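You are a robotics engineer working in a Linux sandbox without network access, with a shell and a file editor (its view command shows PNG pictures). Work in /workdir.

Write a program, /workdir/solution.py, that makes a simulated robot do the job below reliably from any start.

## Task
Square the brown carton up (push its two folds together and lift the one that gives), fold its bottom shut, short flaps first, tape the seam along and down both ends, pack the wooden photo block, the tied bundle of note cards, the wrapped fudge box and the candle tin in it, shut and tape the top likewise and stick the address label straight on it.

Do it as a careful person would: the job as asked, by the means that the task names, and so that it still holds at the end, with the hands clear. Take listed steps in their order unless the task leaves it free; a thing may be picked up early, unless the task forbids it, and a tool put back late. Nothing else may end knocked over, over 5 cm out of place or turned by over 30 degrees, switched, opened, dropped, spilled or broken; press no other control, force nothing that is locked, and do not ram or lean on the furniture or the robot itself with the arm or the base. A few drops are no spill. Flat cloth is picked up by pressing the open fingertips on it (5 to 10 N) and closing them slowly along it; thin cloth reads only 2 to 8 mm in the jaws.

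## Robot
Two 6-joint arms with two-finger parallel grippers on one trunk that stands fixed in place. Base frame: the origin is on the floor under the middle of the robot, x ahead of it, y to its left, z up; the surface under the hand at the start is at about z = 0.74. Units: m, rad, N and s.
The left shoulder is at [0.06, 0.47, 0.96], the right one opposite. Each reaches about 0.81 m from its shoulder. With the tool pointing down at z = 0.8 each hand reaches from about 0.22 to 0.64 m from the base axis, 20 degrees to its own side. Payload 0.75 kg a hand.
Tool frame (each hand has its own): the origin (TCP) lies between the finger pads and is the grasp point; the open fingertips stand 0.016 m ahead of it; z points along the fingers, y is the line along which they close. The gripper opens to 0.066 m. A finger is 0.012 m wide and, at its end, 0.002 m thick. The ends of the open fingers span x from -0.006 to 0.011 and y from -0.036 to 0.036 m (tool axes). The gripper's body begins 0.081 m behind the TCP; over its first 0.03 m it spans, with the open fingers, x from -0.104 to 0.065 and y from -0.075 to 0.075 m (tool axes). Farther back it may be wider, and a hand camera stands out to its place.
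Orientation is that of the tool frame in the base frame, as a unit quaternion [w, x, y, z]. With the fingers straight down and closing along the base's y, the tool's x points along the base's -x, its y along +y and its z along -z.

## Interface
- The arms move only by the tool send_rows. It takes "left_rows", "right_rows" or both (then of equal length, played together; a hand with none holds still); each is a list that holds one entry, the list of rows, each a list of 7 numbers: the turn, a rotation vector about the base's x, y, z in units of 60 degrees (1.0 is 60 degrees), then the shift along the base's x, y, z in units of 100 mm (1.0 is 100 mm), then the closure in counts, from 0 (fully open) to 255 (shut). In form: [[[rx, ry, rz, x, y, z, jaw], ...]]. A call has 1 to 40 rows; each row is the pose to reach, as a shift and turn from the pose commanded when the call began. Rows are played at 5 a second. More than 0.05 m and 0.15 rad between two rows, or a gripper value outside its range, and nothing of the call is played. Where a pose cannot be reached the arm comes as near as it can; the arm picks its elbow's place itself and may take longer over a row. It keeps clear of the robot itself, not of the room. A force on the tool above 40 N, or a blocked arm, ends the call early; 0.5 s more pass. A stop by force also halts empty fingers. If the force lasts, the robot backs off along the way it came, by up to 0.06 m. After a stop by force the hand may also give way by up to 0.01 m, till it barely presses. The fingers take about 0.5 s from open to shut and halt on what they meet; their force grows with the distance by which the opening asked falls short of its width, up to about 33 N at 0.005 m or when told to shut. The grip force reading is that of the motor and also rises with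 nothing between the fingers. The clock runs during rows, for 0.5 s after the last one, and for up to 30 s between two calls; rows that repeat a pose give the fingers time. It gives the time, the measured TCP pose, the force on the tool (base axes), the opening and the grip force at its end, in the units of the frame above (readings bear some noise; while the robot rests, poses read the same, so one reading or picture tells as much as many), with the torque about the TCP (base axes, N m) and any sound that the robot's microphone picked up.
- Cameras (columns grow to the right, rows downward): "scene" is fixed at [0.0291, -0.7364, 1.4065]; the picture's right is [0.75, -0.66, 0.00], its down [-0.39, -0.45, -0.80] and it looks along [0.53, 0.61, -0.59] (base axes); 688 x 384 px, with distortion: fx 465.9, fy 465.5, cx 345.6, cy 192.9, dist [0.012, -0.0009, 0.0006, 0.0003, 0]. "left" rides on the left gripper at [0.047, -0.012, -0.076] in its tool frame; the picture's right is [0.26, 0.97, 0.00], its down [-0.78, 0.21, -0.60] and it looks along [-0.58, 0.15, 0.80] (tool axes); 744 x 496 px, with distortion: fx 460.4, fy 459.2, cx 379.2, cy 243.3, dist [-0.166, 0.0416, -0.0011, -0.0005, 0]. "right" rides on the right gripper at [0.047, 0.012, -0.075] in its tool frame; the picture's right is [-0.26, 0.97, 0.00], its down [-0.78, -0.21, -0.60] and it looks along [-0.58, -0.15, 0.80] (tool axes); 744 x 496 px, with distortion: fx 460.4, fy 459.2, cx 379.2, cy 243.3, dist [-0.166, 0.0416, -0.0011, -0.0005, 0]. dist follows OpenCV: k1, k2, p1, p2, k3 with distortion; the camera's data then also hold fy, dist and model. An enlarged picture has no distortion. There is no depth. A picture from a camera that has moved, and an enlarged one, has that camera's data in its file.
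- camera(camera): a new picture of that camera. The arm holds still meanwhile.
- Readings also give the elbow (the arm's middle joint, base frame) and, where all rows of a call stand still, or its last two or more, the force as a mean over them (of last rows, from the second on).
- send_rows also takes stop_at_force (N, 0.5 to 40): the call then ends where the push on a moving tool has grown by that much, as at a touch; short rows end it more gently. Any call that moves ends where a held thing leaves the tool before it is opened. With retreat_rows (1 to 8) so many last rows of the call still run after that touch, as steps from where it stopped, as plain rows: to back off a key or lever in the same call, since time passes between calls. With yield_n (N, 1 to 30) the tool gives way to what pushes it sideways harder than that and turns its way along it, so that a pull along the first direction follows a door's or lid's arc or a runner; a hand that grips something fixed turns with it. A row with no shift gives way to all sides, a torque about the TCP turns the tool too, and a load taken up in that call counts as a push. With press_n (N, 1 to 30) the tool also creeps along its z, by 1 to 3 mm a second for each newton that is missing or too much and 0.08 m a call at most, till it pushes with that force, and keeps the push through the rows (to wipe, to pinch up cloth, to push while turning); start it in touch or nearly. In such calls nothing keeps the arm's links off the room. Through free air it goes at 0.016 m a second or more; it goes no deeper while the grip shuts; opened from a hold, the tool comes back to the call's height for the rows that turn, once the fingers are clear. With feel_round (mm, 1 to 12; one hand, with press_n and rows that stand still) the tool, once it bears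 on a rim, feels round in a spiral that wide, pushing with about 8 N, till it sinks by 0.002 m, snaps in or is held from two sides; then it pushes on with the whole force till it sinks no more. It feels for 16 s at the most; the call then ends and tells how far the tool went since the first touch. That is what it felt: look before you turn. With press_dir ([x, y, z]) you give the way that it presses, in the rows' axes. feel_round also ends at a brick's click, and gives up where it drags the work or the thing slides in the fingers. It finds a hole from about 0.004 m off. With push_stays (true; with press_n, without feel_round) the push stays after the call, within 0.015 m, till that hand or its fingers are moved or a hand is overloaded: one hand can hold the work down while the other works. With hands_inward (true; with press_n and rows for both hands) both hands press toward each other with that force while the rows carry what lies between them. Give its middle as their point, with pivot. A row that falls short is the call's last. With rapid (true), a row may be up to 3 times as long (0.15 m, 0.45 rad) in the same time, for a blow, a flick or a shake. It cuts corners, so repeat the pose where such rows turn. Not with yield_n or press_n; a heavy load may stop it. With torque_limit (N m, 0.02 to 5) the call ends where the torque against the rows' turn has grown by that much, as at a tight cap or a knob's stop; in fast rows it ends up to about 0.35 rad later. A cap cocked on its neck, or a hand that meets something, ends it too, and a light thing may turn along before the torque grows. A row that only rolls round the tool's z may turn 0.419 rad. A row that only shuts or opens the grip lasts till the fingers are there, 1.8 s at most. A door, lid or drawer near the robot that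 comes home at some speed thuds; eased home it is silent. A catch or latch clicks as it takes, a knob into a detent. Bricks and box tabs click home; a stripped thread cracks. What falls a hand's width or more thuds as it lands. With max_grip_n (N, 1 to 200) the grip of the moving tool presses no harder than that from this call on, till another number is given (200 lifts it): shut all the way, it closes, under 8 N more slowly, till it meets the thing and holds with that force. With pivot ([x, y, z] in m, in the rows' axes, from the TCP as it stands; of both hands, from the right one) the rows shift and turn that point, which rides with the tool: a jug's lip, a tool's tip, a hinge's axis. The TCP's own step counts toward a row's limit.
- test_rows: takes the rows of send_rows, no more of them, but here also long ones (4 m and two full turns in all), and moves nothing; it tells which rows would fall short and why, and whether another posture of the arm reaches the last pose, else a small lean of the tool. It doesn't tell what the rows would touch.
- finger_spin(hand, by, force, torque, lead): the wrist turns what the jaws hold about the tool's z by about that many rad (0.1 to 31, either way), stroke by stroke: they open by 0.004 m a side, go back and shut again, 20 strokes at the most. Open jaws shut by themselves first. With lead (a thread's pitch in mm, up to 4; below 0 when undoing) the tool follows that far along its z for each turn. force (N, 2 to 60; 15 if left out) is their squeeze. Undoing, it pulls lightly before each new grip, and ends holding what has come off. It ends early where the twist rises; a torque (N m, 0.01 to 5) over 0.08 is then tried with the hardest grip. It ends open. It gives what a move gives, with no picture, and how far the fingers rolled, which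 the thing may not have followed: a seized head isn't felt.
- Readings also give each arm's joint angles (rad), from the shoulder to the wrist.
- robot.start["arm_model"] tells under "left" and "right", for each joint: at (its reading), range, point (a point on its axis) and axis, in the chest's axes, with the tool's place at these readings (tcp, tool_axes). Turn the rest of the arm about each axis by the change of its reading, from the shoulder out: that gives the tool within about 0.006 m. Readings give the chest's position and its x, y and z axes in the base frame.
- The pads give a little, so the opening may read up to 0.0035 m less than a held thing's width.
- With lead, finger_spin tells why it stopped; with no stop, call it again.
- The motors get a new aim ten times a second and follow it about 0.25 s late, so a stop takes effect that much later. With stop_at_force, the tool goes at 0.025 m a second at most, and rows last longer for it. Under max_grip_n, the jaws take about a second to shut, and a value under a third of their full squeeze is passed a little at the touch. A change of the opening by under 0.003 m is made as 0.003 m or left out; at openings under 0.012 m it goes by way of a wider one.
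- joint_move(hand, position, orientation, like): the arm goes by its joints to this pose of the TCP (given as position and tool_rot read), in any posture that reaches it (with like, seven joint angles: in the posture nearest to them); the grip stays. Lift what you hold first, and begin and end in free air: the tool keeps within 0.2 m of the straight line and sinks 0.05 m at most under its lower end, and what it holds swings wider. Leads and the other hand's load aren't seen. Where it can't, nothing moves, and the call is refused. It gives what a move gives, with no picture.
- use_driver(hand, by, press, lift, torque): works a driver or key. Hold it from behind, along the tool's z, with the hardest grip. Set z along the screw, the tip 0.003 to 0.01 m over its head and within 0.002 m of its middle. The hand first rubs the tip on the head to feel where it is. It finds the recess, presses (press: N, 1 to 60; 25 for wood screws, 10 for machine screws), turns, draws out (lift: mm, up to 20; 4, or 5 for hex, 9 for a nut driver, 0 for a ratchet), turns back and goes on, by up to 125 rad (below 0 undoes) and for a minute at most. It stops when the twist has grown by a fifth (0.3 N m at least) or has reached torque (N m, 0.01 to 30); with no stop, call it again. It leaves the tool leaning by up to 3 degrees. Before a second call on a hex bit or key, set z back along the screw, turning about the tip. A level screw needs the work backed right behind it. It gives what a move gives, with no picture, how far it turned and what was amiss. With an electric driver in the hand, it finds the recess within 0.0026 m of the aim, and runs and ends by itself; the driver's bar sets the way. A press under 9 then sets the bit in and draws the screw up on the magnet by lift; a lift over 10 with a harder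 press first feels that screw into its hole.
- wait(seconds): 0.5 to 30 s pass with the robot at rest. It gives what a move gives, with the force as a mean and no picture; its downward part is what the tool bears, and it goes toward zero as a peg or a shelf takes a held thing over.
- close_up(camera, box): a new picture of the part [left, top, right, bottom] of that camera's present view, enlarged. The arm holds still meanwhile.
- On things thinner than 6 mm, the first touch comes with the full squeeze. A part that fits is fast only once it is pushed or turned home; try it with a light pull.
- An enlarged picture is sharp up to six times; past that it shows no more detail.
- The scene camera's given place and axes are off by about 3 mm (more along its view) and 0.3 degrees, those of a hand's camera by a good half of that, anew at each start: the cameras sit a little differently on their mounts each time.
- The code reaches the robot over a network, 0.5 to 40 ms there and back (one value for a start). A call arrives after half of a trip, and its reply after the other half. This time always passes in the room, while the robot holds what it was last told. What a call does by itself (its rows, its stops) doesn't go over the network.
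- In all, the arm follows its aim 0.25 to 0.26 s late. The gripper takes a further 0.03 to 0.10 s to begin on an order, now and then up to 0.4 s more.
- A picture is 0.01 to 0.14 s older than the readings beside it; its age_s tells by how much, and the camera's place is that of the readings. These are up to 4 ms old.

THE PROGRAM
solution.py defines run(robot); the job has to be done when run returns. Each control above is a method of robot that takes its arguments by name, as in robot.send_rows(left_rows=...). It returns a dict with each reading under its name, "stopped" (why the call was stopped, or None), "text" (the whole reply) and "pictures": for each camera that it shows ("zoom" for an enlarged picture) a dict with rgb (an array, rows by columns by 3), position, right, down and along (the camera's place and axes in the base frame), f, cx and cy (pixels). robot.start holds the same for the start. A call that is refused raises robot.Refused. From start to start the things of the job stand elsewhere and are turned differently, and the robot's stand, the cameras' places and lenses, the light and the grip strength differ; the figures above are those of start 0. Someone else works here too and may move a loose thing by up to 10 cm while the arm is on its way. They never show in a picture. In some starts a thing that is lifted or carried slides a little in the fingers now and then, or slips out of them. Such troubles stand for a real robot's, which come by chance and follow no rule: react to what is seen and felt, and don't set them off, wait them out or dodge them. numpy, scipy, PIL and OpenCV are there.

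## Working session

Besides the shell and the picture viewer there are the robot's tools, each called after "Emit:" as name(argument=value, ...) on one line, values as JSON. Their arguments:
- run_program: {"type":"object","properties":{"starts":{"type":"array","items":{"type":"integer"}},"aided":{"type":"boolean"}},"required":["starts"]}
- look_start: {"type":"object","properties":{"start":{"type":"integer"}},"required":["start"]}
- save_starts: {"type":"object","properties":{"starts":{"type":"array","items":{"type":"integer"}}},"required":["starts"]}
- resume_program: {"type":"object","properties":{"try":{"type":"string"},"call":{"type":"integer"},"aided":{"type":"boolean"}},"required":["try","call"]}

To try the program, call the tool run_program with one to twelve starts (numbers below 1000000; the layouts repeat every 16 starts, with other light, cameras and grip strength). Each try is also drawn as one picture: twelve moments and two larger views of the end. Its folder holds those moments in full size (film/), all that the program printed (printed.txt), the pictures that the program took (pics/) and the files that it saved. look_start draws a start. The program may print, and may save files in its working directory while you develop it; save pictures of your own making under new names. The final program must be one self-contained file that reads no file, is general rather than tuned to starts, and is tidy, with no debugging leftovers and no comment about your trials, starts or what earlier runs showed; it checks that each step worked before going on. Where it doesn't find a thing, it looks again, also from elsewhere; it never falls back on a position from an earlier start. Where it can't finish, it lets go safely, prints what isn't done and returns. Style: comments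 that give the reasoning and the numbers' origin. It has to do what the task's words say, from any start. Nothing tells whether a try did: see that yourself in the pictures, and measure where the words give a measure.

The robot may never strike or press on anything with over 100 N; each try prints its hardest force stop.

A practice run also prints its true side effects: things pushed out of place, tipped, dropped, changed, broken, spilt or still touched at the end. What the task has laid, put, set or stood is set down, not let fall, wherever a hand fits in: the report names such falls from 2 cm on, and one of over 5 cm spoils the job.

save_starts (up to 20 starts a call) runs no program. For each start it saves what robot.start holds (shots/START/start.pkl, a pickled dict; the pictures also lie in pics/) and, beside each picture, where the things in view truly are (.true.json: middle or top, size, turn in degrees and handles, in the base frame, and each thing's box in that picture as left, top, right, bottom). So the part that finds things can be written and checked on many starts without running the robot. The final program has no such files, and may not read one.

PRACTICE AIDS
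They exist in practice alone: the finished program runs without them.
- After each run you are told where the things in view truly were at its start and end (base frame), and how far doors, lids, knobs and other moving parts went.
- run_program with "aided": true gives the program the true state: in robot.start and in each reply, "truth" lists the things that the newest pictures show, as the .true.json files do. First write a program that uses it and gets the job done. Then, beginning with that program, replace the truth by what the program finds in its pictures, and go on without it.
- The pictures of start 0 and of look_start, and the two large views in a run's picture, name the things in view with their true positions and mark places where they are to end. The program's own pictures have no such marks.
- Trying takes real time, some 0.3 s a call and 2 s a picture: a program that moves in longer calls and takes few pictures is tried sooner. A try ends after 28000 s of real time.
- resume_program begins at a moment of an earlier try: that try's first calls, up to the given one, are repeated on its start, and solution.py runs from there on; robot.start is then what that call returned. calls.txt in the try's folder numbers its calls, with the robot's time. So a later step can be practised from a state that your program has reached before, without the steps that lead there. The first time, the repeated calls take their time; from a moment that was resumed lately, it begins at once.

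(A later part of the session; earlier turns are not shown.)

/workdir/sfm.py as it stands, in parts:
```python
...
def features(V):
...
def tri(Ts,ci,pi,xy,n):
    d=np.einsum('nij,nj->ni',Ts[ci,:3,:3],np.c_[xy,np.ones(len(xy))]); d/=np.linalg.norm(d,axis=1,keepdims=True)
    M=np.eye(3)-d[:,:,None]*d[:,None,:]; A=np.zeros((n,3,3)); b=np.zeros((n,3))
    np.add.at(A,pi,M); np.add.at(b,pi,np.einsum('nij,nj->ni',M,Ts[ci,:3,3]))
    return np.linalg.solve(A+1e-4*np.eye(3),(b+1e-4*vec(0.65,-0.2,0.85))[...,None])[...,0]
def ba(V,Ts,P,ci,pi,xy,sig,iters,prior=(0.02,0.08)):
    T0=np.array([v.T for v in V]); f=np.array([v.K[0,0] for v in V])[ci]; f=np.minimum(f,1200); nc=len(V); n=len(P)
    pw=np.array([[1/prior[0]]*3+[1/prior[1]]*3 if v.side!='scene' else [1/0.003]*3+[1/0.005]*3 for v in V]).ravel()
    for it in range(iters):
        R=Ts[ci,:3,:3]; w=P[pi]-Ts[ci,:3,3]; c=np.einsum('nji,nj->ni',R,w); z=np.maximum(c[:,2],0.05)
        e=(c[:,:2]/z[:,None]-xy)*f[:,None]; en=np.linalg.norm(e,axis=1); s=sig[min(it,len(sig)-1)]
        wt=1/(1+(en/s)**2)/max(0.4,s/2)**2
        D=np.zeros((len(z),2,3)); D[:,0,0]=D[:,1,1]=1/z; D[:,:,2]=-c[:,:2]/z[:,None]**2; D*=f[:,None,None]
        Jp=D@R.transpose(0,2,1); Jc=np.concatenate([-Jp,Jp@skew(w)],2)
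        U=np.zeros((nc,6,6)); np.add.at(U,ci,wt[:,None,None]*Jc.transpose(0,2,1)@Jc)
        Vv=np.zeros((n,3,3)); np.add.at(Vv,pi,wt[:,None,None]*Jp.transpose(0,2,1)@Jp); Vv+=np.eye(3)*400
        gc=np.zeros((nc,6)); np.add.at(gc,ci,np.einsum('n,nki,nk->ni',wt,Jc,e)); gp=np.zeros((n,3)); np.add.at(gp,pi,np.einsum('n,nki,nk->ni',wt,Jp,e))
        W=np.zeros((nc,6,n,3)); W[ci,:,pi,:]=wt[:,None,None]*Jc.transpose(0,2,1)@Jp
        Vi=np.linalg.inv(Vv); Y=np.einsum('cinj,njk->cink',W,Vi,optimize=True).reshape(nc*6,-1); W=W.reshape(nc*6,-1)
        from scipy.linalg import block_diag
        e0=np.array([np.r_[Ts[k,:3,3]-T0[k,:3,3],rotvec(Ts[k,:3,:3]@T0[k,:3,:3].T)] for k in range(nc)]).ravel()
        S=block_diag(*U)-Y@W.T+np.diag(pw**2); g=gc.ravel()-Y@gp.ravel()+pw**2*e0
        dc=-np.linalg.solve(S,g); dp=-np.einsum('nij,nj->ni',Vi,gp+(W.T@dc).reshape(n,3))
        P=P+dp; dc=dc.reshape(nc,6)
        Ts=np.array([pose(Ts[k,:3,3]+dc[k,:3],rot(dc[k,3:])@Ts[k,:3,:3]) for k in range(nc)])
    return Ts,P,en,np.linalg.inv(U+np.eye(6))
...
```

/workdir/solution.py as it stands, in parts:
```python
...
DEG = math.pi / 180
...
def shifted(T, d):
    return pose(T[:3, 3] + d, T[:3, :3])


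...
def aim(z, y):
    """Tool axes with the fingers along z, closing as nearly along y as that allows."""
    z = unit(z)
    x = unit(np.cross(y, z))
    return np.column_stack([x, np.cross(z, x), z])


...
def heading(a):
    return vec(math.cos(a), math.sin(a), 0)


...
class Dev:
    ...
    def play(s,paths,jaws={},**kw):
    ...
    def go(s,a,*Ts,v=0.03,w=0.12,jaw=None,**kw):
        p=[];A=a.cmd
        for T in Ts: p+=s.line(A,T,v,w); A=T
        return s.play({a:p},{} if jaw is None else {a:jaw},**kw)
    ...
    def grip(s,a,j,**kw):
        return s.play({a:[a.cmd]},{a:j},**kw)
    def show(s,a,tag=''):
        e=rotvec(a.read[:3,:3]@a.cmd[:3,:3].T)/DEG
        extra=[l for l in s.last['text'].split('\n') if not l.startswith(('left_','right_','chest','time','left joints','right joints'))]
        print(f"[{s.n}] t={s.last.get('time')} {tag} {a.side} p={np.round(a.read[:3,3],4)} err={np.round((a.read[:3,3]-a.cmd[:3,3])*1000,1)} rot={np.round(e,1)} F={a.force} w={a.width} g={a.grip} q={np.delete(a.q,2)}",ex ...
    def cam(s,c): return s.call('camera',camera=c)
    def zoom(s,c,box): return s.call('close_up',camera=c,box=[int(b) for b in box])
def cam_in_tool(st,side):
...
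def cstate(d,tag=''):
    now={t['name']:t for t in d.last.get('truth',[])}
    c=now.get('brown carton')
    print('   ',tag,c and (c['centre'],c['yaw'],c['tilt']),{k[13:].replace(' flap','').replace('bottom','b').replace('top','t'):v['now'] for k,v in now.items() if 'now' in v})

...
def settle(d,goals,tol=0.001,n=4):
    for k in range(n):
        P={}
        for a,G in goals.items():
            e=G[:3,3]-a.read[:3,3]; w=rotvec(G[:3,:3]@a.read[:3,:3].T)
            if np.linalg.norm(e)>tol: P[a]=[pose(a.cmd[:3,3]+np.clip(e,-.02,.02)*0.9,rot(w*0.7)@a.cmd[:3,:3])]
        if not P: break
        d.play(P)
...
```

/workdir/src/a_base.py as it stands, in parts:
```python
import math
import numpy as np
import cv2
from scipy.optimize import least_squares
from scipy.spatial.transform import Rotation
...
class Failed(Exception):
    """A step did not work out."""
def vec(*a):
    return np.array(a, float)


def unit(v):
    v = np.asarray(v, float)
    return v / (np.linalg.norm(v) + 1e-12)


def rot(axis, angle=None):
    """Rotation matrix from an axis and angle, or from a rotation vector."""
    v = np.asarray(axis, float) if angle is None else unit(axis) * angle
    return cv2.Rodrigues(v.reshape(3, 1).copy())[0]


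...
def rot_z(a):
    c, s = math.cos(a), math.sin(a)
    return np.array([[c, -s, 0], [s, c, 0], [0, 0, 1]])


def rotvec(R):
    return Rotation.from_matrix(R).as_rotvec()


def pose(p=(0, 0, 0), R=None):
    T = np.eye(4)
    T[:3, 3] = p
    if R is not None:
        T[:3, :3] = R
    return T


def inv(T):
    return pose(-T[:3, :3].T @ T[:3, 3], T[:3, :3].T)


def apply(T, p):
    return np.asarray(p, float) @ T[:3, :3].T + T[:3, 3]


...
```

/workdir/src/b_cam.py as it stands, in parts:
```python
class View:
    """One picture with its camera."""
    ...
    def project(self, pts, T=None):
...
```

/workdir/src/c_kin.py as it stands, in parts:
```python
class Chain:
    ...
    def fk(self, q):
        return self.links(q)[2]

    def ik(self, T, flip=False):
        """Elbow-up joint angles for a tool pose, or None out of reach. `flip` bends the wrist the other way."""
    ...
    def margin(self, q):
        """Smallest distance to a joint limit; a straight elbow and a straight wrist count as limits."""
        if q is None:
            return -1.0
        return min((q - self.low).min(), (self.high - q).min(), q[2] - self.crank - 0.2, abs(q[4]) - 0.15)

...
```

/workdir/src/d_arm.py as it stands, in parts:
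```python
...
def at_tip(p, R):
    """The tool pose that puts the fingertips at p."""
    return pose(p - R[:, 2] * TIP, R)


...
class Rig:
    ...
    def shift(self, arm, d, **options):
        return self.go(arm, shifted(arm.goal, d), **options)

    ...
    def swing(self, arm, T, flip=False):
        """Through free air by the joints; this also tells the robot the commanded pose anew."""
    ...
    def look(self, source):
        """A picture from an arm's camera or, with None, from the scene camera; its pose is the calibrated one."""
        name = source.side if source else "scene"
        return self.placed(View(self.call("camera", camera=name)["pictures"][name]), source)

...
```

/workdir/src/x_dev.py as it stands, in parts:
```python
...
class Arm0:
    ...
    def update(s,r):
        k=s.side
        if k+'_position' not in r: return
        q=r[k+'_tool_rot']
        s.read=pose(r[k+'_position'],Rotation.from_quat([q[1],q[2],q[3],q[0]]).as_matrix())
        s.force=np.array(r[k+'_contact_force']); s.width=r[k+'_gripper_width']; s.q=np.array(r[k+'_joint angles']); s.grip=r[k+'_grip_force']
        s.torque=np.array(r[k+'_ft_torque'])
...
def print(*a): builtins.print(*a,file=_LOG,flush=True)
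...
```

```bash
cd /workdir; cat > src/e_calib.py <<'EOF'


def skew(v):
    S = np.zeros(v.shape[:-1] + (3, 3))
    S[..., 0, 1], S[..., 0, 2], S[..., 1, 2] = -v[..., 2], v[..., 1], -v[..., 0]
    return S - np.swapaxes(S, -1, -2)


def nudged(T, d):
    """The pose T shifted by d[:3] and turned about its own origin by d[3:]."""
    return pose(T[:3, 3] + d[:3], rot(d[3:]) @ T[:3, :3])


def difference(A, B):
    return np.r_[A[:3, 3] - B[:3, 3], rotvec(A[:3, :3] @ B[:3, :3].T)]


def eye_pose(arm, eye, target, roll=0.0):
    """The tool pose that puts the arm's camera at `eye`, looking at `target`, rolled from upright."""
    along = unit(np.subtract(target, eye))
    right = unit(np.cross(along, Z + 0.2 * X))
    return pose(eye, np.column_stack([right, np.cross(along, right), along]) @ rot_z(roll)) @ inv(arm.mount)


def feature_tracks(views):
    """Points of the room that show in three or more pictures: view, point and image ray of each sighting."""
    sift = cv2.SIFT_create(900, contrastThreshold=0.02)
    found = []
    for view in views:
        mask = None if view.arm is None else (~finger_mask(view, 12)).astype(np.uint8)
        keys, desc = sift.detectAndCompute(cv2.cvtColor(view.rgb, cv2.COLOR_RGB2GRAY), mask)
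        if len(keys) < 10:
            found.append(None)
            continue
        # SIFT works on a doubled picture, which shifts its points by a quarter pixel.
        rays = view.rays(np.array([k.pt for k in keys]) - 0.25) @ view.T[:3, :3]
        found.append((rays[:, :2], np.sqrt(desc / desc.sum(1, keepdims=True))))
    links = []
    for i, j in itertools.combinations([k for k, f in enumerate(found) if f], 2):
        alike = found[i][1] @ found[j][1].T
        rows, best = np.arange(len(alike)), alike.argmax(1)
        first, mutual = alike[rows, best], alike.argmax(0)[best] == rows
        alike[rows, best] = 0
        ok = np.flatnonzero(mutual & (1 - first < 0.55 * (1 - alike.max(1))))
        if len(ok) >= 16:
            inliers = cv2.findEssentialMat(found[i][0][ok], found[j][0][best[ok]], np.eye(3), cv2.USAC_ACCURATE,
                                           0.999, 1 / 460)[1]
            if inliers is not None and inliers.sum() >= 14:
                links += [(first[a], (i, a), (j, best[a])) for a in ok[inliers.ravel() > 0]]
    track = {}
    for _, a, b in sorted(links, reverse=True):
        A, B = track.setdefault(a, dict([a])), track.setdefault(b, dict([b]))
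        if A is not B and not A.keys() & B.keys():
            A.update(B)
            track.update({item: A for item in B.items()})
    tracks = sorted({id(t): t for t in track.values() if len(t) >= 3}.values(), key=len, reverse=True)[:1200]
    seen = [(i, n, found[i][0][a]) for n, t in enumerate(tracks) for i, a in t.items()]
    return [np.array(column) for column in zip(*seen)] if seen else [np.zeros(0, int)] * 3


def finger_mask(view, grow):
    """Where the hand's own fingers are in its camera's picture."""
    mask = np.zeros((view.h, view.w), np.uint8)
    for side in (1, -1):
        corners = [(x * s, side * (view.width / 2 + y), TIP - back)
                   for back, x, out in FINGER for s in (1, -1) for y in (0, out)]
        c = apply(inv(view.arm.mount), corners)
        # Draw the finger as a cloud of points, as a part of it lies behind the camera.
        pairs = np.array(list(itertools.combinations(c, 2)))
        s = np.linspace(0, 1, 12)[:, None, None]
        cloud = (pairs[:, 0] * s + pairs[:, 1] * (1 - s)).reshape(-1, 3)
        uv = view.project(cloud[cloud[:, 2] > 0.015], np.eye(4))
        cv2.fillConvexPoly(mask, cv2.convexHull(np.clip(uv, -3000, 3000).astype(np.int32)), 1)
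    return cv2.dilate(mask, np.ones((2 * grow + 1,) * 2, np.uint8)) > 0


# A finger in sections: distance behind its tip, half width along the tool's x, thickness along y.
FINGER = [(0.0, 0.006, 0.002), (0.068, 0.028, 0.028), (0.09, 0.02, 0.03)]

# Prior spread of the unknowns: an arm's joint offsets (the rolls carry most of the stated 2 to 6 degrees), its
# camera's seat (shift, turn), the same for the other arm, and the scene camera.
ARM_SPREAD = np.r_[0.007, 0.007, 0.007, 0.04, 0.02, 0.07, [0.0015] * 3, [0.003] * 3]
SPREAD = np.r_[ARM_SPREAD, ARM_SPREAD, [0.003] * 3, [0.005] * 3]


def bundle_adjust(rig, views):
    """Find the joint offsets and camera seats under which all pictures agree on where the room's features are."""
    cam, point, ray = feature_tracks(views)
    if len(cam) < 500:
        raise Failed("too few features to calibrate on")
    n, m = len(views), point.max() + 1

    def predicted(x):
        poses = []
        for view in views:
            if view.arm is None:
                poses.append(nudged(view.given, x[24:]))
            else:
                own = x[12 * rig.arms.index(view.arm):][:12]
                poses.append(view.arm.chain.fk(view.q_read + own[:6]) @ view.arm.mount @ pose(own[6:9], rot(own[9:])))
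        return np.array(poses)

    x = np.zeros(30)
    T = predicted(x)
    # First guess for the points: nearest to all their rays, drawn a little toward the back of the table.
    d = np.einsum("nij,nj->ni", T[cam, :3, :3], np.c_[ray, np.ones(len(ray))])
    across = np.eye(3) - d[:, :, None] * d[:, None, :] / (d * d).sum(1)[:, None, None]
    A, b = np.tile(1e-3 * np.eye(3), (m, 1, 1)), np.tile(1e-3 * vec(0.65, -0.2, 0.85), (m, 1))
    np.add.at(A, point, across)
    np.add.at(b, point, np.einsum("nij,nj->ni", across, T[cam, :3, 3]))
    P = np.linalg.solve(A, b[..., None])[..., 0]
    focal = np.minimum([view.K[0, 0] for view in views], 1200)[cam]
    # Each picture may stray from the model by the noise of its readings.
    stray = np.ravel([[5e-4] * 3 + [15e-4] * 3 if view.arm else [1e-4] * 6 for view in views])
    for scale in [40, 30, 20, 14, 10, 7, 5, 3, 2, 1.5] + [1.0] * 10:
        R, w = T[cam, :3, :3], P[point] - T[cam, :3, 3]
        c = np.einsum("nji,nj->ni", R, w)
        depth = np.maximum(c[:, 2:], 0.05)
        miss = (c[:, :2] / depth - ray) * focal[:, None]
        size = np.linalg.norm(miss, axis=1)
        weight = (1 / (1 + (size / scale) ** 2) / max(0.6, scale / 2) ** 2)[:, None, None]
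        D = np.concatenate([np.tile(np.eye(2), (len(c), 1, 1)), -(c[:, :2] / depth)[..., None]], 2)
        Jp = (D * (focal[:, None] / depth)[..., None]) @ R.transpose(0, 2, 1)
        Jc = np.concatenate([-Jp, Jp @ skew(w)], 2)
        Wc, Wp = weight * Jc.transpose(0, 2, 1), weight * Jp.transpose(0, 2, 1)
        U, V, W = np.zeros((n, 6, 6)), np.tile(400 * np.eye(3), (m, 1, 1)), np.zeros((n, 6, m, 3))
        gc, gp = np.zeros((n, 6)), np.zeros((m, 3))
        np.add.at(U, cam, Wc @ Jc)
        np.add.at(V, point, Wp @ Jp)
        np.add.at(gc, cam, (Wc @ miss[..., None])[..., 0])
        np.add.at(gp, point, (Wp @ miss[..., None])[..., 0])
        W[cam, :, point] = Wc @ Jp
        V = np.linalg.inv(V)
        WV, W = np.einsum("cinj,njk->cink", W, V, optimize=True).reshape(6 * n, -1), W.reshape(6 * n, -1)

        def strays(x):
            return np.ravel([difference(a, b) for a, b in zip(T, predicted(x))]) / stray

        e = strays(x)
        J = np.c_[np.diag(1 / stray), np.transpose([(strays(x + 1e-5 * u) - e) / 1e-5 for u in np.eye(30)])]
        H = block_diag(block_diag(*U) - WV @ W.T, np.diag(SPREAD ** -2)) + J.T @ J
        step = -np.linalg.solve(H, np.r_[gc.ravel() - WV @ gp.ravel(), x / SPREAD ** 2] + J.T @ e)
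        P -= np.einsum("nij,nj->ni", V, gp + (W.T @ step[:6 * n]).reshape(m, 3))
        T = np.array([nudged(a, s) for a, s in zip(T, step[:6 * n].reshape(n, 6))])
        x += step[6 * n:]
    good = np.bincount(cam[size < 1.5], minlength=n)
    return x, T, good, P[np.bincount(point[size < 1.0], minlength=m) >= 4]


def adopt(rig, views, x, poses):
    for arm, own in zip(rig.arms, x[:24].reshape(2, 12)):
        arm.offset, arm.mount = own[:6], arm.mount @ pose(own[6:9], rot(own[9:]))
        arm.goal, arm.q_goal = arm.pose, arm.q
    for view, T in zip(views, poses):
        view.T = T
        if view.arm is None:
            rig.scene_fix = T @ inv(view.given)
EOF
sed -i 's/^import math$/import itertools\nimport math\n/; s/^from scipy.optimize import least_squares/from scipy.linalg import block_diag\nfrom scipy.optimize import least_squares/' src/a_base.py
cat > lib.py <<'EOF'
import json,pickle,glob,os,sys,time
from PIL import Image
for _f in sorted(glob.glob('/workdir/src/[a-w]_*.py')): exec(compile(open(_f).read(),_f,'exec'))
np.set_printoptions(suppress=True,precision=4,linewidth=200)
def load(path):
    j=json.load(open(path.replace('.png','.json'))); j['rgb']=np.array(Image.open(path).convert('RGB')); return View(j)
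def save(a,f='/workdir/v/m.png'): Image.fromarray(a).save(f)
class FakeRobot:
    def __init__(s,start): s.start=start
def fake_rig(n=0): return Rig(FakeRobot(pickle.load(open(f'/workdir/shots/{n}/start.pkl','rb'))))
def tile(ims,cols,w=None,f='/workdir/v/m.png'):
    if w: ims=[cv2.resize(i,(w,int(i.shape[0]*w/i.shape[1])),interpolation=cv2.INTER_AREA) for i in ims]
    H=max(i.shape[0] for i in ims);W=max(i.shape[1] for i in ims); M=np.zeros((H*((len(ims)+cols-1)//cols),W*cols,3),np.uint8)
    for k,i in enumerate(ims): M[(k//cols)*H:(k//cols)*H+i.shape[0],(k%cols)*W:(k%cols)*W+i.shape[1]]=i if i.ndim==3 else i[...,None]
    save(M,f)
EOF
cat > /tmp/design.py <<'EOF'
import sys; sys.path.insert(0,'/workdir')
from lib import *
rig=fake_rig(0); rng=np.random.default_rng(0)
v=load('/workdir/runs/017_start0/pics/'+sorted(f for f in os.listdir('/workdir/runs/017_start0/pics') if f.endswith('left.png'))[3]); v.arm=rig.left; v.width=0.066
m=finger_mask(v,0); im=v.rgb.copy(); im[m]=im[m]//2+np.array([100,0,0],np.uint8)
v2=load('/workdir/runs/017_start0/pics/'+sorted(f for f in os.listdir('/workdir/runs/017_start0/pics') if f.endswith('right.png'))[3]); v2.arm=rig.right; v2.width=0.066
m=finger_mask(v2,0); im2=v2.rgb.copy(); im2[m]=im2[m]//2+np.array([100,0,0],np.uint8)
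tile([im,im2],2)
EOF
python3 /tmp/design.py
```

```text
(no output)
```

View /workdir/v/m.png

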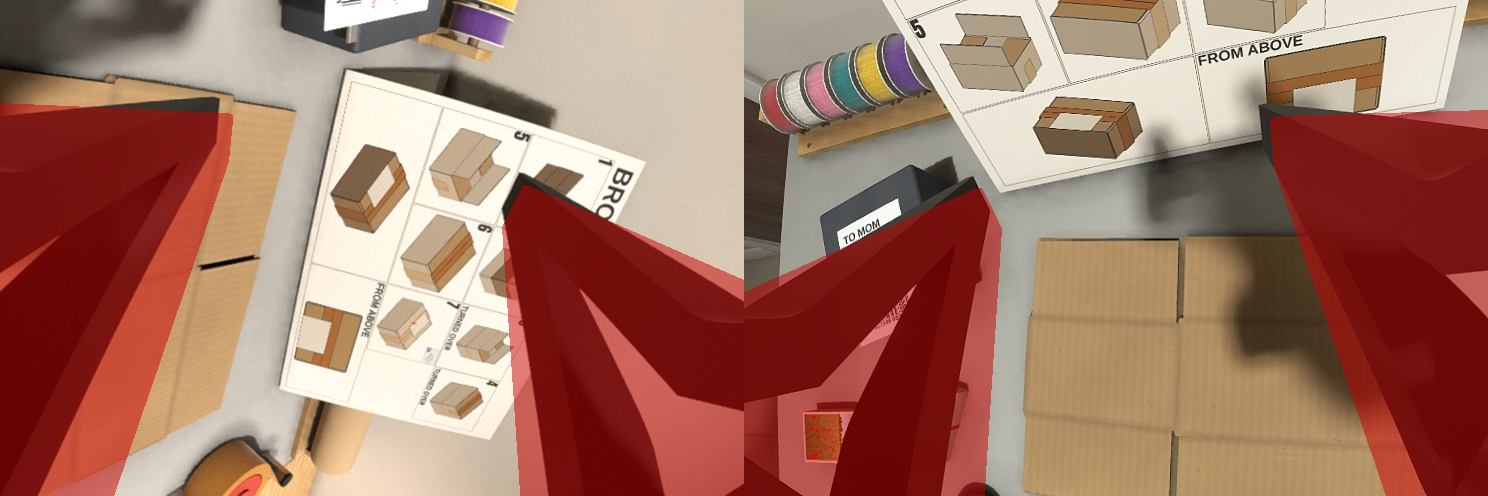

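```bash
cd /workdir; cat > /tmp/design.py <<'EOF'
import sys; sys.path.insert(0,'/workdir')
from lib import *
rig=fake_rig(0); rng=np.random.default_rng(0)
def cloud(yc,x0):
    z=rng.uniform(0.75,1.0,50); return np.r_[np.c_[x0+0.4*(z-0.75),rng.uniform(-.2,.2,50)+yc,z],np.c_[rng.uniform(.3,.6,5),rng.uniform(-.1,.15,5)+yc+0.3,np.full(5,.78)]]
clouds=[cloud(-0.36,0.63),cloud(-0.1,0.68)]
cands=[]
for ai,arm in enumerate(rig.arms):
    v=View(rig.robot.start['pictures'][arm.side]); v.arm=arm; v.width=0.066; mask=finger_mask(v,10)
    for x,y,z,roll,ty in itertools.product((0.2,0.3,0.4),(-0.15,0,0.15,0.3) if ai==0 else (-0.65,-0.5,-0.35,-0.2,-0.05,0.1),(1.0,1.1,1.2),(-120,-60,0,60,120),(-0.2,)):
        T=eye_pose(arm,vec(x,y,z),vec(0.6,ty,0.8),roll*DEG); q=arm.chain.ik(T)
        if arm.chain.margin(q)<0.3 or abs(q[3])>1.8 or abs(q[5])>2.4: continue
        hand=apply(T,[(0,0,0.02),(-0.11,0,-0.12),(0.06,0,-0.09),(0,.08,-.09),(0,-.08,-.09)])
        if hand[:,2].min()<0.93 or hand[:,0].max()>0.54 or hand[:,0].min()<0.14: continue
        C=T@arm.mount; Jx=np.zeros((6,30))
        for k in range(12):
            o=np.zeros(12); o[k]=1e-5
            Jx[:,12*ai+k]=difference(arm.chain.fk(q+o[:6])@arm.mount@pose(o[6:9],rot(o[9:])),C)/1e-5
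        infos=[]
        for P in clouds:
            w=P-C[:3,3]; c=w@C[:3,:3]; uv=v.project(P,C); ok=(c[:,2]>0.1)&(uv[:,0]>5)&(uv[:,0]<738)&(uv[:,1]>5)&(uv[:,1]<490)&(np.hypot(c[:,0],c[:,1])<1.1*c[:,2])
            ok[ok]&=~mask[uv[ok,1].astype(int),uv[ok,0].astype(int)]
            idx=np.flatnonzero(ok); J=np.zeros((2*len(idx),6+3*len(P)))
            for r,i in enumerate(idx):
                D=np.array([[1,0,-c[i,0]/c[i,2]],[0,1,-c[i,1]/c[i,2]]])*460/c[i,2]/0.5; Jp=D@C[:3,:3].T
                J[2*r:2*r+2,:3]=-Jp; J[2*r:2*r+2,3:6]=Jp@skew(w[i]); J[2*r:2*r+2,6+3*i:9+3*i]=Jp
            N=np.eye(len(J))+J[:,:6]@np.diag([5e-4**2]*3+[15e-4**2]*3)@J[:,:6].T
            Jf=np.c_[J[:,:6]@Jx,J[:,6:]]; infos.append((Jf.T@np.linalg.solve(N,Jf)).astype(np.float32) if len(idx) else np.zeros((195,195),np.float32))
            if len(idx)<16: infos=None; break
        if infos: cands.append((ai,(x,y,z,roll),infos,q))
print(len(cands))
G=[]
for ai,arm in enumerate(rig.arms):
    for p,zd in [((0.38,-0.1,0.8),-Z),((0.38,-0.2,0.9),X),((0.4,0.1 if ai==0 else -0.5,0.78),-Z)]:
        q=arm.chain.ik(pose(p,aim(unit(zd+(-0.4*Y if ai==0 and p[1]<0 else 0*Y)),Y)))
        if q is None: continue
        J=np.zeros((3,30))
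        for k in range(6): J[:,12*ai+k]=(arm.chain.fk(q+1e-5*np.eye(6)[k])-arm.chain.fk(q))[:3,3]/1e-5
        G.append(J)
G=np.concatenate(G); H0=np.diag(np.r_[SPREAD**-2,np.full(165,1.0)])
Gf=np.c_[G,np.zeros((len(G),165))]
def cost(H): return np.mean([np.sqrt(np.trace(Gf@np.linalg.solve(h,Gf.T))/len(G)) for h in H])
sel=[]
def total(s): return [H0+sum((cands[i][2][k].astype(float) for i in s),0*H0) for k in range(2)]
for it in range(14+28):
    ai=it%2
    if it>=14: sel.pop(0)
    H=total(sel); best=min((cost([H[k]+c[2][k] for k in range(2)]),i) for i,c in enumerate(cands) if c[0]==ai and i not in sel)
    sel.append(best[1])
print(best[0]*1e3)
for i in sorted(sel): print(cands[i][0],cands[i][1],np.round(cands[i][3],2))
EOF
time python3 /tmp/design.py
```

```text
139
0.4889968112074618
0 (0.2, 0.15, 1.0, -120) [-1.44  0.16  1.96  1.04  1.09 -0.41]
0 (0.2, 0.3, 1.2, 60) [-0.26 -0.68  2.43 -1.54  1.11 -0.45]
0 (0.3, -0.15, 1.0, 120) [-1.16  0.86  0.81  0.24  0.67 -1.65]
0 (0.3, 0, 1.0, -120) [-1.27  0.8   0.89  0.8   1.38  0.1 ]
0 (0.3, 0.3, 1.0, 120) [-0.22  0.08  2.2  -1.25  1.21  0.96]
0 (0.4, 0.15, 1.2, -60) [-0.97  0.05  1.62  0.96  0.68  1.41]
0 (0.4, 0.3, 1.2, 60) [-0.11  0.11  1.7  -1.42  1.5  -0.44]
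1 (0.2, -0.5, 1.2, 0) [-1.25 -0.91  2.6   1.5   1.81  1.28]
1 (0.2, -0.35, 1.0, 120) [ 1.22 -0.31  2.51 -0.98  1.17  0.45]
1 (0.2, -0.05, 1.1, -60) [ 1.5   0.12  1.97 -1.49  1.19 -2.23]
1 (0.3, -0.65, 1.0, -120) [-0.76  0.35  1.79  0.66  1.89 -1.27]
1 (0.3, -0.65, 1.1, 60) [-1.05 -0.31  2.46  1.47  1.33  1.76]
1 (0.4, -0.05, 1.2, -120) [ 0.83  0.38  0.91 -0.06  1.37  1.94]
1 (0.4, -0.05, 1.2, 0) [ 1.14  0.68  0.74 -1.21  1.72 -2.03]
real	0m5.345s
user	0m5.979s
sys	0m0.439s
```

```bash
cd /workdir; python3 - <<'EOF'
s=open('/tmp/design.py').read()
s=s.replace("or abs(q[5])>2.4: continue","or abs(q[5])>2.2 or q[1]<-0.5 or abs(arm.chain.links(q)[1][1])>0.66: continue").replace("(0.2,0.3,0.4),(-0.15,0,0.15,0.3) if ai==0 else (-0.65,-0.5,-0.35,-0.2,-0.05,0.1),(1.0,1.1,1.2)","(0.25,0.3,0.35,0.4),(-0.1,0,0.1,0.2,0.3) if ai==0 else (-0.6,-0.5,-0.4,-0.3,-0.2,-0.1,0),(1.0,1.1,1.2)")
s+='''
for ai in (0,1):
    S=[cands[i] for i in sel if cands[i][0]==ai]; ch=rig.arms[ai].chain; q0=rig.arms[ai].q
    def low(a,b):
        H=np.concatenate([apply(ch.fk(a+(b-a)*s),[(0,0,0.02),(-0.11,0,-0.12),(0.06,0,-0.09),(0,.08,-.09),(0,-.08,-.09)]) for s in np.linspace(0,1,12)])
        return max(0,0.92-H[:,2].min())+max(0,H[:,0].max()-0.55)
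    Q=[q0]+[c[3] for c in S]+[q0]; M=[[np.abs(a-b).max()+300*low(a,b) for b in Q] for a in Q]
    p=min(itertools.permutations(range(1,8)),key=lambda p:sum(M[a][b] for a,b in zip((0,)+p,p+(8,))))
    print([S[i-1][1] for i in p],[round(low(Q[a],Q[b]),3) for a,b in zip((0,)+p,p+(8,))])
'''
open('/tmp/design.py','w').write(s)
EOF
python3 /tmp/design.py
```

```text
259
0.49782128599390474
0 (0.25, 0, 1.0, -120) [-1.36  0.75  0.98  0.85  1.45 -0.06]
0 (0.25, 0.3, 1.0, -120) [-1.1  -0.33  2.51  1.28  0.61 -0.3 ]
0 (0.35, -0.1, 1.0, 120) [-0.99  0.8   0.91 -0.26  0.64 -1.06]
0 (0.35, 0.3, 1.0, 120) [-0.2   0.23  1.97 -1.17  1.31  0.91]
0 (0.4, -0.1, 1.1, 0) [-1.18  0.86  0.78  1.23  0.81  1.95]
0 (0.4, 0.2, 1.2, -60) [-0.87 -0.1   1.81  0.94  0.5   1.45]
0 (0.4, 0.3, 1.2, 60) [-0.11  0.11  1.7  -1.42  1.5  -0.44]
1 (0.25, -0.4, 1.0, 120) [ 0.86 -0.44  2.6  -1.07  0.82  0.14]
1 (0.25, -0.1, 1.1, -60) [ 1.31 -0.03  2.15 -1.58  0.92 -2.18]
1 (0.3, -0.6, 1.1, 60) [-0.89 -0.5   2.59  1.54  1.13  1.82]
1 (0.3, 0, 1.1, 0) [ 1.33  0.77  1.05 -1.44  1.82 -1.65]
1 (0.35, -0.5, 1.0, -120) [-0.37  0.22  1.97  0.87  1.52 -0.96]
1 (0.35, 0, 1.1, 0) [ 1.25  0.88  0.83 -1.41  1.81 -1.77]
1 (0.4, -0.1, 1.2, -120) [0.71 0.25 1.11 0.12 1.29 1.69]
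[(0.35, 0.3, 1.0, 120), (0.4, 0.3, 1.2, 60), (0.4, 0.2, 1.2, -60), (0.4, -0.1, 1.1, 0), (0.25, 0, 1.0, -120), (0.25, 0.3, 1.0, -120), (0.35, -0.1, 1.0, 120)] [0, 0, 0, 0, 0, 0, 0, 0]
[(0.35, 0, 1.1, 0), (0.3, 0, 1.1, 0), (0.25, -0.1, 1.1, -60), (0.25, -0.4, 1.0, 120), (0.4, -0.1, 1.2, -120), (0.3, -0.6, 1.1, 60), (0.35, -0.5, 1.0, -120)] [0, 0, 0, 0, 0, 0, 0, 0]
```

```bash
cd /workdir; cat >> src/e_calib.py <<'EOF'


DOWN = aim(-Z, Y)
PARK = {"left": pose((0.27, 0.38, 1.06), DOWN), "right": pose((0.27, -0.58, 1.06), DOWN)}

# Camera places (x, y, z, roll in degrees) for looking at the back of the table, where the leaflet gives features.
# They turn every joint both ways, which tells the offsets apart, and keep the hand above z = 0.92 and before
# x = 0.55, clear of all that stands on the table.
CALIBRATION_EYES = {
    "left": [(0.35, 0.3, 1.0, 120), (0.4, 0.3, 1.2, 60), (0.4, 0.2, 1.2, -60), (0.4, -0.1, 1.1, 0),
             (0.25, 0, 1.0, -120), (0.25, 0.3, 1.0, -120), (0.35, -0.1, 1.0, 120)],
    "right": [(0.35, 0, 1.1, 0), (0.3, -0.2, 1.2, 0), (0.25, -0.1, 1.1, -60), (0.25, -0.4, 1.0, 120),
              (0.4, -0.1, 1.2, -120), (0.3, -0.6, 1.1, 60), (0.35, -0.5, 1.0, -120)]}


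def park(rig, *arms):
    for arm in arms:
        rig.swing(arm, PARK[arm.side])


def calibrate(rig):
    """The readings are off by a constant angle at each joint. Returns the pictures taken and the points seen."""
    views = []
    park(rig, rig.right)
    for arm in rig.arms:
        for x, y, z, roll in CALIBRATION_EYES[arm.side]:
            rig.swing(arm, eye_pose(arm, vec(x, y, z), vec(0.6, -0.2, 0.8), roll * DEG))
            views.append(rig.look(arm))
        park(rig, arm)
    scene = rig.look(None)
    views.append(scene)
    for y in (-0.33, -0.13):
        middle = np.clip(scene.project(vec(0.7, y, 0.86)), (115, 64), (scene.w - 115, scene.h - 64))
        views.append(rig.zoom(None, np.r_[middle - (115, 64), middle + (115, 64)]))
    x, poses, good, points = bundle_adjust(rig, views)
    adopt(rig, views, x, poses)
    return views, points, x, good
EOF
mv src/x_dev.py src/old_x_dev.txt
cat > src/x_dev.py <<'EOF'


import pickle, builtins, os, time, traceback
from PIL import Image
np.set_printoptions(suppress=True,precision=4,linewidth=200)
_LOG=open('out.txt','w')
def print(*a): builtins.print(*a,file=_LOG,flush=True)
RESUME=None
class Dev(Rig):
    def __init__(s,robot):
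        s.n=0; s.truth={}; s.now={}; s.log=[]; s.last=robot.start; s.marks={}; s.mem={}; s.npic=0
        Rig.__init__(s,robot); s.note(robot.start)
    def note(s,r):
        if r.get('truth'): s.now={t['name']:t for t in r['truth']}; s.truth.update(s.now)
    def call(s,name,**kw):
        r=Rig.call(s,name,**kw); s.n+=1; s.last=r; s.note(r)
        ex=[l for l in r['text'].split('\n') if not l.startswith(('left_','right_','chest','time','left joints','right joints','stops so far'))]
        if ex and name not in('camera','close_up'): print(f'  [{s.n}] !',[e[:230] for e in ex])
        if 'time' in r: s.t=r['time']
        s.log.append((s.n,name,{k:v for k,v in kw.items() if 'rows' not in k},[(a.pose,a.goal,a.force,a.width) for a in s.arms],r.get('truth')))
        return r
    def placed(s,view,source):
        v=Rig.placed(s,view,source); d=dict(v.__dict__); d['arm']=source and source.side; d['truth']=s.now; d['mount']=source and source.mount
        d['hands']=[(a.q.copy(),a.width) for a in s.arms]
        d['rgb']=cv2.imencode('.png',v.rgb)[1]; os.makedirs('views',exist_ok=True); pickle.dump(d,open(f'views/{s.n:04d}.pkl','wb')); return v
    def show(s,a,tag=''):
        e=rotvec(a.pose[:3,:3]@a.goal[:3,:3].T)/DEG
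        print(f"[{s.n}] {tag} {a.side[0]} tip={np.round(a.tip,4)} lag={np.round(a.lag*1000,1)} rot={np.round(e,1)} F={a.force} w={a.width}")
    def mark(s,name):
        st={k:v for k,v in s.__dict__.items() if k not in('robot','log','marks','last')}
        os.makedirs('marks',exist_ok=True); pickle.dump(st,open(f'marks/{name}.pkl','wb')); print('== mark',name,'call',s.n)
    def cstate(s,tag='',src=None):
        v=s.look(src); c=s.now.get('brown carton')
        print(f'[{s.n}]',tag,c and (c['centre'],c['yaw'],c['tilt']),{k[13:].replace(' flap','').replace('bottom','b').replace('top','t'):t['now'] for k,t in sorted(s.now.items()) if 'now' in t and 'carton' in k}); return v
def run(robot):
    if RESUME:
        d=Dev.__new__(Dev); d.__dict__.update(pickle.load(open(f'/workdir/runs/{RESUME[0]}/marks/{RESUME[1]}.pkl','rb'))); d.robot=robot; d.log=[]; d.last=robot.start
    else: d=Dev(robot)
    try: main(d,d.left,d.right)
    except Exception: print(traceback.format_exc())
    finally: pickle.dump(d.log,open('log.pkl','wb'))
def cframe(d):
    c=d.truth['brown carton']; c0=np.array(c['centre']); c0[2]=0.74
    ex=heading(c['yaw']*DEG); return c0,ex,np.cross(Z,ex)
def touch(d,arms,dirn=-Z,step=0.002,most=20):
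    todo=list(arms)
    for k in range(most):
        d.play({a:[shifted(a.goal,dirn*step)] for a in todo})
        for a in list(todo):
            if a.lag@-dirn>0.004: todo.remove(a); d.show(a,'touch')
        if not todo: break
EOF
cat > build.sh <<'EOF'
#!/bin/bash
cd /workdir; cat src/[a-w]_*.py src/x_dev.py $1 > solution.py; python3 -c "compile(open('solution.py').read(),'s','exec')"
EOF
cat > e4.py <<'EOF'
def main(d,L,R):
    t=time.time(); views,P,x,good=calibrate(d); print(np.round(x*1e3,1),good,len(P),time.time()-t); d.mem['points']=P
    d.mark('calib')
    c0,ex,ey=cframe(d)
    for a,p in ((R,c0+0.16*ex-0.08*ey),(L,c0-0.06*ex-0.08*ey)):
        z=unit(-Z+0.4*unit((p-a.chain.shoulder)*vec(1,1,0))*(a is L))
        Rm=aim(z,Y)
        d.swing(a,at_tip(p+Z*0.12,Rm)); d.show(a,'swing'); d.look(a); d.grip(a,SHUT); d.look(a)
        d.go(a,at_tip(p+Z*0.03,Rm)); d.show(a,'go'); d.settle(a); d.show(a,'settled')
        for k in range(12):
            d.shift(a,-Z*0.002); d.show(a)
        d.shift(a,Z*0.15); d.show(a); park(d,a)
EOF
./build.sh e4.py
```

```text
(no output)
```

Emit:
run_program(starts=[0,11], aided=true)

```text
start 0: the program ran to its end; ended at 40 s after 34 calls; force stops 0; side effects: none; picture: runs/018_start0/film.png
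truly, at the start (base frame, m): brown carton middle [0.433, -0.187, 0.742], turned -98.0 degrees; wooden photo block middle [0.381, 0.142, 0.752], turned -179.0 degrees; brown carton inside top [0.391, -0.181, 0.813], turned -98.0 degrees; tied bundle of note cards middle [0.4, 0.016, 0.75], turned -112.0 degrees; wrapped fudge box middle [0.485, 0.18, 0.757], turned 86.0 degrees; candle tin middle [0.301, -0.026, 0.757], turned -81.0 degrees; address label middle [0.538, 0.02, 0.815], turned -74.0 degrees; brown carton back wall middle [0.413, -0.326, 0.751], turned to 178.0 degrees (shut 90.0, open 0.0); brown carton back bottom flap middle [0.33, -0.314, 0.751], turned to 0.0 degrees (shut 90.0, open 0.0); brown carton right wall middle [0.408, -0.356, 0.744], turned to 2.0 degrees (shut 90.0, open 0.0); brown carton right bottom flap middle [0.329, -0.344, 0.744], turned to -0.0 degrees (shut 90.0, open 0.0); brown carton back top flap middle [0.496, -0.338, 0.751], turned to 0.0 degrees (shut 90.0, open 0.0); brown carton right top flap middle [0.488, -0.367, 0.744], turned to -0.0 degrees (shut 90.0, open 0.0); brown carton front bottom flap middle [0.35, -0.175, 0.742], turned to 0.0 degrees (shut 90.0, open 0.0); brown carton left wall middle [0.437, -0.157, 0.748], turned to 2.0 degrees (shut 90.0, open 0.0); brown carton left bottom flap middle [0.358, -0.146, 0.748], turned to 0.0 degrees (shut 90.0, open 0.0)
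truly, at the end (base frame, m): brown carton middle [0.433, -0.187, 0.742], turned -98.0 degrees; wooden photo block middle [0.381, 0.142, 0.752], turned -179.0 degrees; brown carton inside top [0.391, -0.181, 0.813], turned -98.0 degrees; tied bundle of note cards middle [0.4, 0.016, 0.75], turned -112.0 degrees; candle tin middle [0.301, -0.026, 0.757], turned -81.0 degrees; address label middle [0.538, 0.02, 0.815], turned -74.0 degrees; red tape gun middle [0.49, -0.592, 0.769], turned -4.0 degrees; brown carton right bottom flap middle [0.329, -0.344, 0.744], turned to -0.0 degrees (shut 90.0, open 0.0); brown carton right wall middle [0.408, -0.356, 0.744], turned to 2.0 degrees (shut 90.0, open 0.0); brown carton back bottom flap middle [0.33, -0.314, 0.751], turned to 0.0 degrees (shut 90.0, open 0.0); brown carton back wall middle [0.413, -0.326, 0.751], turned to 178.0 degrees (shut 90.0, open 0.0); brown carton right top flap middle [0.488, -0.367, 0.744], turned to -0.0 degrees (shut 90.0, open 0.0)
truly, parts that move: brown carton back wall turns from 90 (shut) to 0 (open) degrees: 178 at the start, 178 to 178 on the way, 178 at the end; brown carton back bottom flap turns from 90 (shut) to 0 (open) degrees: 0 at the start, 0 to 0 on the way, 0 at the end; brown carton right wall turns from 90 (shut) to 0 (open) degrees: 2 at the start, 2 to 2 on the way, 2 at the end; brown carton right bottom flap turns from 90 (shut) to 0 (open) degrees: -0 at the start, -0 to -0 on the way, -0 at the end; brown carton back top flap turns from 90 (shut) to 0 (open) degrees: 0 at the start, 0 to 0 on the way, 0 at the end; brown carton right top flap turns from 90 (shut) to 0 (open) degrees: -0 at the start, -0 to -0 on the way, -0 at the end; brown carton front bottom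 flap turns from 90 (shut) to 0 (open) degrees: 0 at the start, 0 to 0 on the way, 0 at the end; brown carton left wall turns from 90 (shut) to 0 (open) degrees: 2 at the start, 2 to 2 on the way, 2 at the end

start 11: the program ran to its end; ended at 40 s after 34 calls; force stops 0; side effects: none; picture: runs/018_start11/film.png
truly, at the start (base frame, m): brown carton middle [0.48, -0.063, 0.742], turned -69.0 degrees; wooden photo block middle [0.357, 0.183, 0.752], turned -88.0 degrees; brown carton inside top [0.441, -0.078, 0.813], turned -69.0 degrees; tied bundle of note cards middle [0.498, 0.123, 0.75], turned -100.0 degrees; wrapped fudge box middle [0.344, 0.267, 0.757], turned 54.0 degrees; candle tin middle [0.491, 0.306, 0.757], turned -110.0 degrees; address label middle [0.602, 0.214, 0.815], turned -98.0 degrees; brown carton left bottom flap middle [0.395, -0.064, 0.748], turned to 0.0 degrees (shut 90.0, open 0.0); brown carton front bottom flap middle [0.402, -0.093, 0.742], turned to 0.0 degrees (shut 90.0, open 0.0); brown carton left wall middle [0.469, -0.035, 0.748], turned to 2.0 degrees (shut 90.0, open 0.0); label feeder middle [0.628, 0.21, 0.777], turned -98.0 degrees; brown carton back bottom flap middle [0.452, -0.224, 0.751], turned to 0.0 degrees (shut 90.0, open 0.0); brown carton back wall middle [0.53, -0.194, 0.751], turned to 178.0 degrees (shut 90.0, open 0.0); brown carton left top flap middle [0.544, -0.007, 0.748], turned to 0.0 degrees (shut 90.0, open 0.0); brown carton front top flap middle [0.559, -0.034, 0.742], turned to 0.0 degrees (shut 90.0, open 0.0)
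truly, at the end (base frame, m): brown carton middle [0.48, -0.063, 0.742], turned -69.0 degrees; wooden photo block middle [0.357, 0.183, 0.752], turned -88.0 degrees; brown carton inside top [0.441, -0.078, 0.813], turned -69.0 degrees; tied bundle of note cards middle [0.498, 0.123, 0.75], turned -100.0 degrees; wrapped fudge box middle [0.344, 0.267, 0.757], turned 54.0 degrees; candle tin middle [0.491, 0.306, 0.757], turned -110.0 degrees; address label middle [0.602, 0.214, 0.815], turned -98.0 degrees; red tape gun middle [0.485, -0.388, 0.769], turned 16.0 degrees
truly, parts that move: brown carton left bottom flap turns from 90 (shut) to 0 (open) degrees: 0 at the start, 0 to 0 on the way, 0 at the end; brown carton front bottom flap turns from 90 (shut) to 0 (open) degrees: 0 at the start, 0 to 0 on the way, 0 at the end; brown carton left wall turns from 90 (shut) to 0 (open) degrees: 2 at the start, 2 to 2 on the way, 2 at the end; brown carton back bottom flap turns from 90 (shut) to 0 (open) degrees: 0 at the start, 0 to 0 on the way, 0 at the end; brown carton back wall turns from 90 (shut) to 0 (open) degrees: 178 at the start, 178 to 178 on the way, 178 at the end; brown carton left top flap turns from 90 (shut) to 0 (open) degrees: 0 at the start, 0 to 0 on the way, 0 at the end; brown carton front top flap turns from 90 (shut) to 0 (open) degrees: 0 at the start, 0 to 0 on the way, 0 at the end; brown carton back top flap turns from 90 (shut) to 0 (open) degrees: 0 at the start, 0 to 0 on the way, 0 at the end
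```

```bash
cd /workdir; cat runs/018_start*/out.txt; cat runs/018_start0/calls.txt | tail -3
```

```text
[   3.4   -0.3   -6.4  -19.8   -6.8 -102.6    1.7    0.7    1.2   -1.1   -1.4   -1.7   -5.8    2.1   -0.7   14.2   -3.5   20.8    2.2    1.5   -1.6    0.3   -0.1   -0.6    0.     0.    -0.     0.
   -0.    -0. ] [ 98  90 172 172 150 102 126 145 153 139 110  90 179 187  12  11  11] 218 47.33198165893555
Traceback (most recent call last):
  File "solution.py", line 636, in run
    try: main(d,d.left,d.right)
         ~~~~^^^^^^^^^^^^^^^^^^
  File "solution.py", line 651, in main
    d.mark('calib')
    ~~~~~~^^^^^^^^^
  File "solution.py", line 628, in mark
    os.makedirs('marks',exist_ok=True); pickle.dump(st,open(f'marks/{name}.pkl','wb')); print('== mark',name,'call',s.n)
                                        ~~~~~~~~~~~^^^^^^^^^^^^^^^^^^^^^^^^^^^^^^^^^^^
_pickle.PicklingError: Can't pickle <class '<run_path>.Arm'>: import of module '<run_path>' failed

[ -7.5  -0.2   2.7  35.1   5.3  39.2   0.8   0.2  -0.4  -0.8   3.4   2.4  -1.7  -1.6   0.7  21.1 -15.1  28.   -0.    2.4  -1.1   1.4   2.3   1.8   1.2   2.7  -0.9  -3.2   4.    6.2] [201 196 269 165 260 227 206 269 276 280 221 141 197 217  63  61 126] 397 47.5434672832489
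Traceback (most recent call last):
  File "solution.py", line 636, in run
    try: main(d,d.left,d.right)
         ~~~~^^^^^^^^^^^^^^^^^^
  File "solution.py", line 651, in main
    d.mark('calib')
    ~~~~~~^^^^^^^^^
  File "solution.py", line 628, in mark
    os.makedirs('marks',exist_ok=True); pickle.dump(st,open(f'marks/{name}.pkl','wb')); print('== mark',name,'call',s.n)
                                        ~~~~~~~~~~~^^^^^^^^^^^^^^^^^^^^^^^^^^^^^^^^^^^
_pickle.PicklingError: Can't pickle <class '<run_path>.Arm'>: import of module '<run_path>' failed

32 39.6 s camera
33 39.7 s close_up
34 39.7 s close_up
```

```bash
cd /workdir; python3 - <<'EOF'
s=open('src/x_dev.py').read()
s=s.replace("RESUME=None\n","""RESUME=None
class _P(pickle.Pickler):
    def persistent_id(s,o): return o.__name__ if isinstance(o,type) and globals().get(o.__name__) is o and o.__module__=='<run_path>' else None
class _U(pickle.Unpickler):
    def persistent_load(s,n): return globals()[n]
""",1)
s=s.replace("pickle.dump(st,open(f'marks/{name}.pkl','wb'))","f=open(f'marks/{name}.pkl','wb'); _P(f).dump(st); f.close()")
s=s.replace("pickle.load(open(f'/workdir/runs/{RESUME[0]}/marks/{RESUME[1]}.pkl','rb'))","_U(open(f'/workdir/runs/{RESUME[0]}/marks/{RESUME[1]}.pkl','rb')).load()")
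open('src/x_dev.py','w').write(s)
EOF
./build.sh e4.py
```

```text
(no output)
```

Emit:
run_program(starts=[11], aided=true)

```text
start 11: the program ran to its end; ended at 82 s after 75 calls; force stops 0; side effects: none; picture: runs/019_start11/film.png
truly, at the start (base frame, m): brown carton middle [0.48, -0.063, 0.742], turned -69.0 degrees; wooden photo block middle [0.357, 0.183, 0.752], turned -88.0 degrees; brown carton inside top [0.441, -0.078, 0.813], turned -69.0 degrees; tied bundle of note cards middle [0.498, 0.123, 0.75], turned -100.0 degrees; wrapped fudge box middle [0.344, 0.267, 0.757], turned 54.0 degrees; candle tin middle [0.491, 0.306, 0.757], turned -110.0 degrees; address label middle [0.602, 0.214, 0.815], turned -98.0 degrees; brown carton left bottom flap middle [0.395, -0.064, 0.748], turned to 0.0 degrees (shut 90.0, open 0.0); brown carton front bottom flap middle [0.402, -0.093, 0.742], turned to 0.0 degrees (shut 90.0, open 0.0); brown carton left wall middle [0.469, -0.035, 0.748], turned to 2.0 degrees (shut 90.0, open 0.0); label feeder middle [0.628, 0.21, 0.777], turned -98.0 degrees; brown carton back bottom flap middle [0.452, -0.224, 0.751], turned to 0.0 degrees (shut 90.0, open 0.0); brown carton back wall middle [0.53, -0.194, 0.751], turned to 178.0 degrees (shut 90.0, open 0.0); brown carton left top flap middle [0.544, -0.007, 0.748], turned to 0.0 degrees (shut 90.0, open 0.0); brown carton front top flap middle [0.559, -0.034, 0.742], turned to 0.0 degrees (shut 90.0, open 0.0)
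truly, at the end (base frame, m): brown carton middle [0.481, -0.064, 0.742], turned -69.0 degrees; wooden photo block middle [0.357, 0.183, 0.752], turned -88.0 degrees; brown carton inside top [0.441, -0.079, 0.813], turned -69.0 degrees; tied bundle of note cards middle [0.498, 0.123, 0.75], turned -100.0 degrees; wrapped fudge box middle [0.344, 0.267, 0.757], turned 54.0 degrees; candle tin middle [0.491, 0.306, 0.757], turned -110.0 degrees; address label middle [0.602, 0.214, 0.815], turned -98.0 degrees; red tape gun middle [0.485, -0.388, 0.769], turned 16.0 degrees
truly, parts that move: brown carton left bottom flap turns from 90 (shut) to 0 (open) degrees: 0 at the start, -0.1 to 0.4 on the way, 0.4 at the end; brown carton front bottom flap turns from 90 (shut) to 0 (open) degrees: 0 at the start, 0 to 0.5 on the way, -0 at the end; brown carton left wall turns from 90 (shut) to 0 (open) degrees: 2 at the start, 2 to 2 on the way, 2 at the end; brown carton back bottom flap turns from 90 (shut) to 0 (open) degrees: 0 at the start, -0.1 to 0.4 on the way, -0.1 at the end; brown carton back wall turns from 90 (shut) to 0 (open) degrees: 178 at the start, 178 to 178 on the way, 178 at the end; brown carton left top flap turns from 90 (shut) to 0 (open) degrees: 0 at the start, 0 to 0 on the way, 0 at the end; brown carton front top flap turns from 90 (shut) to 0 (open) degrees: 0 at the start, 0 to 0 on the way, -0 at the end; brown carton back top flap turns from 90 (shut) to 0 (open) degrees: 0 at the start, -2.1 to 0 on the way, -1.3 at the end
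```

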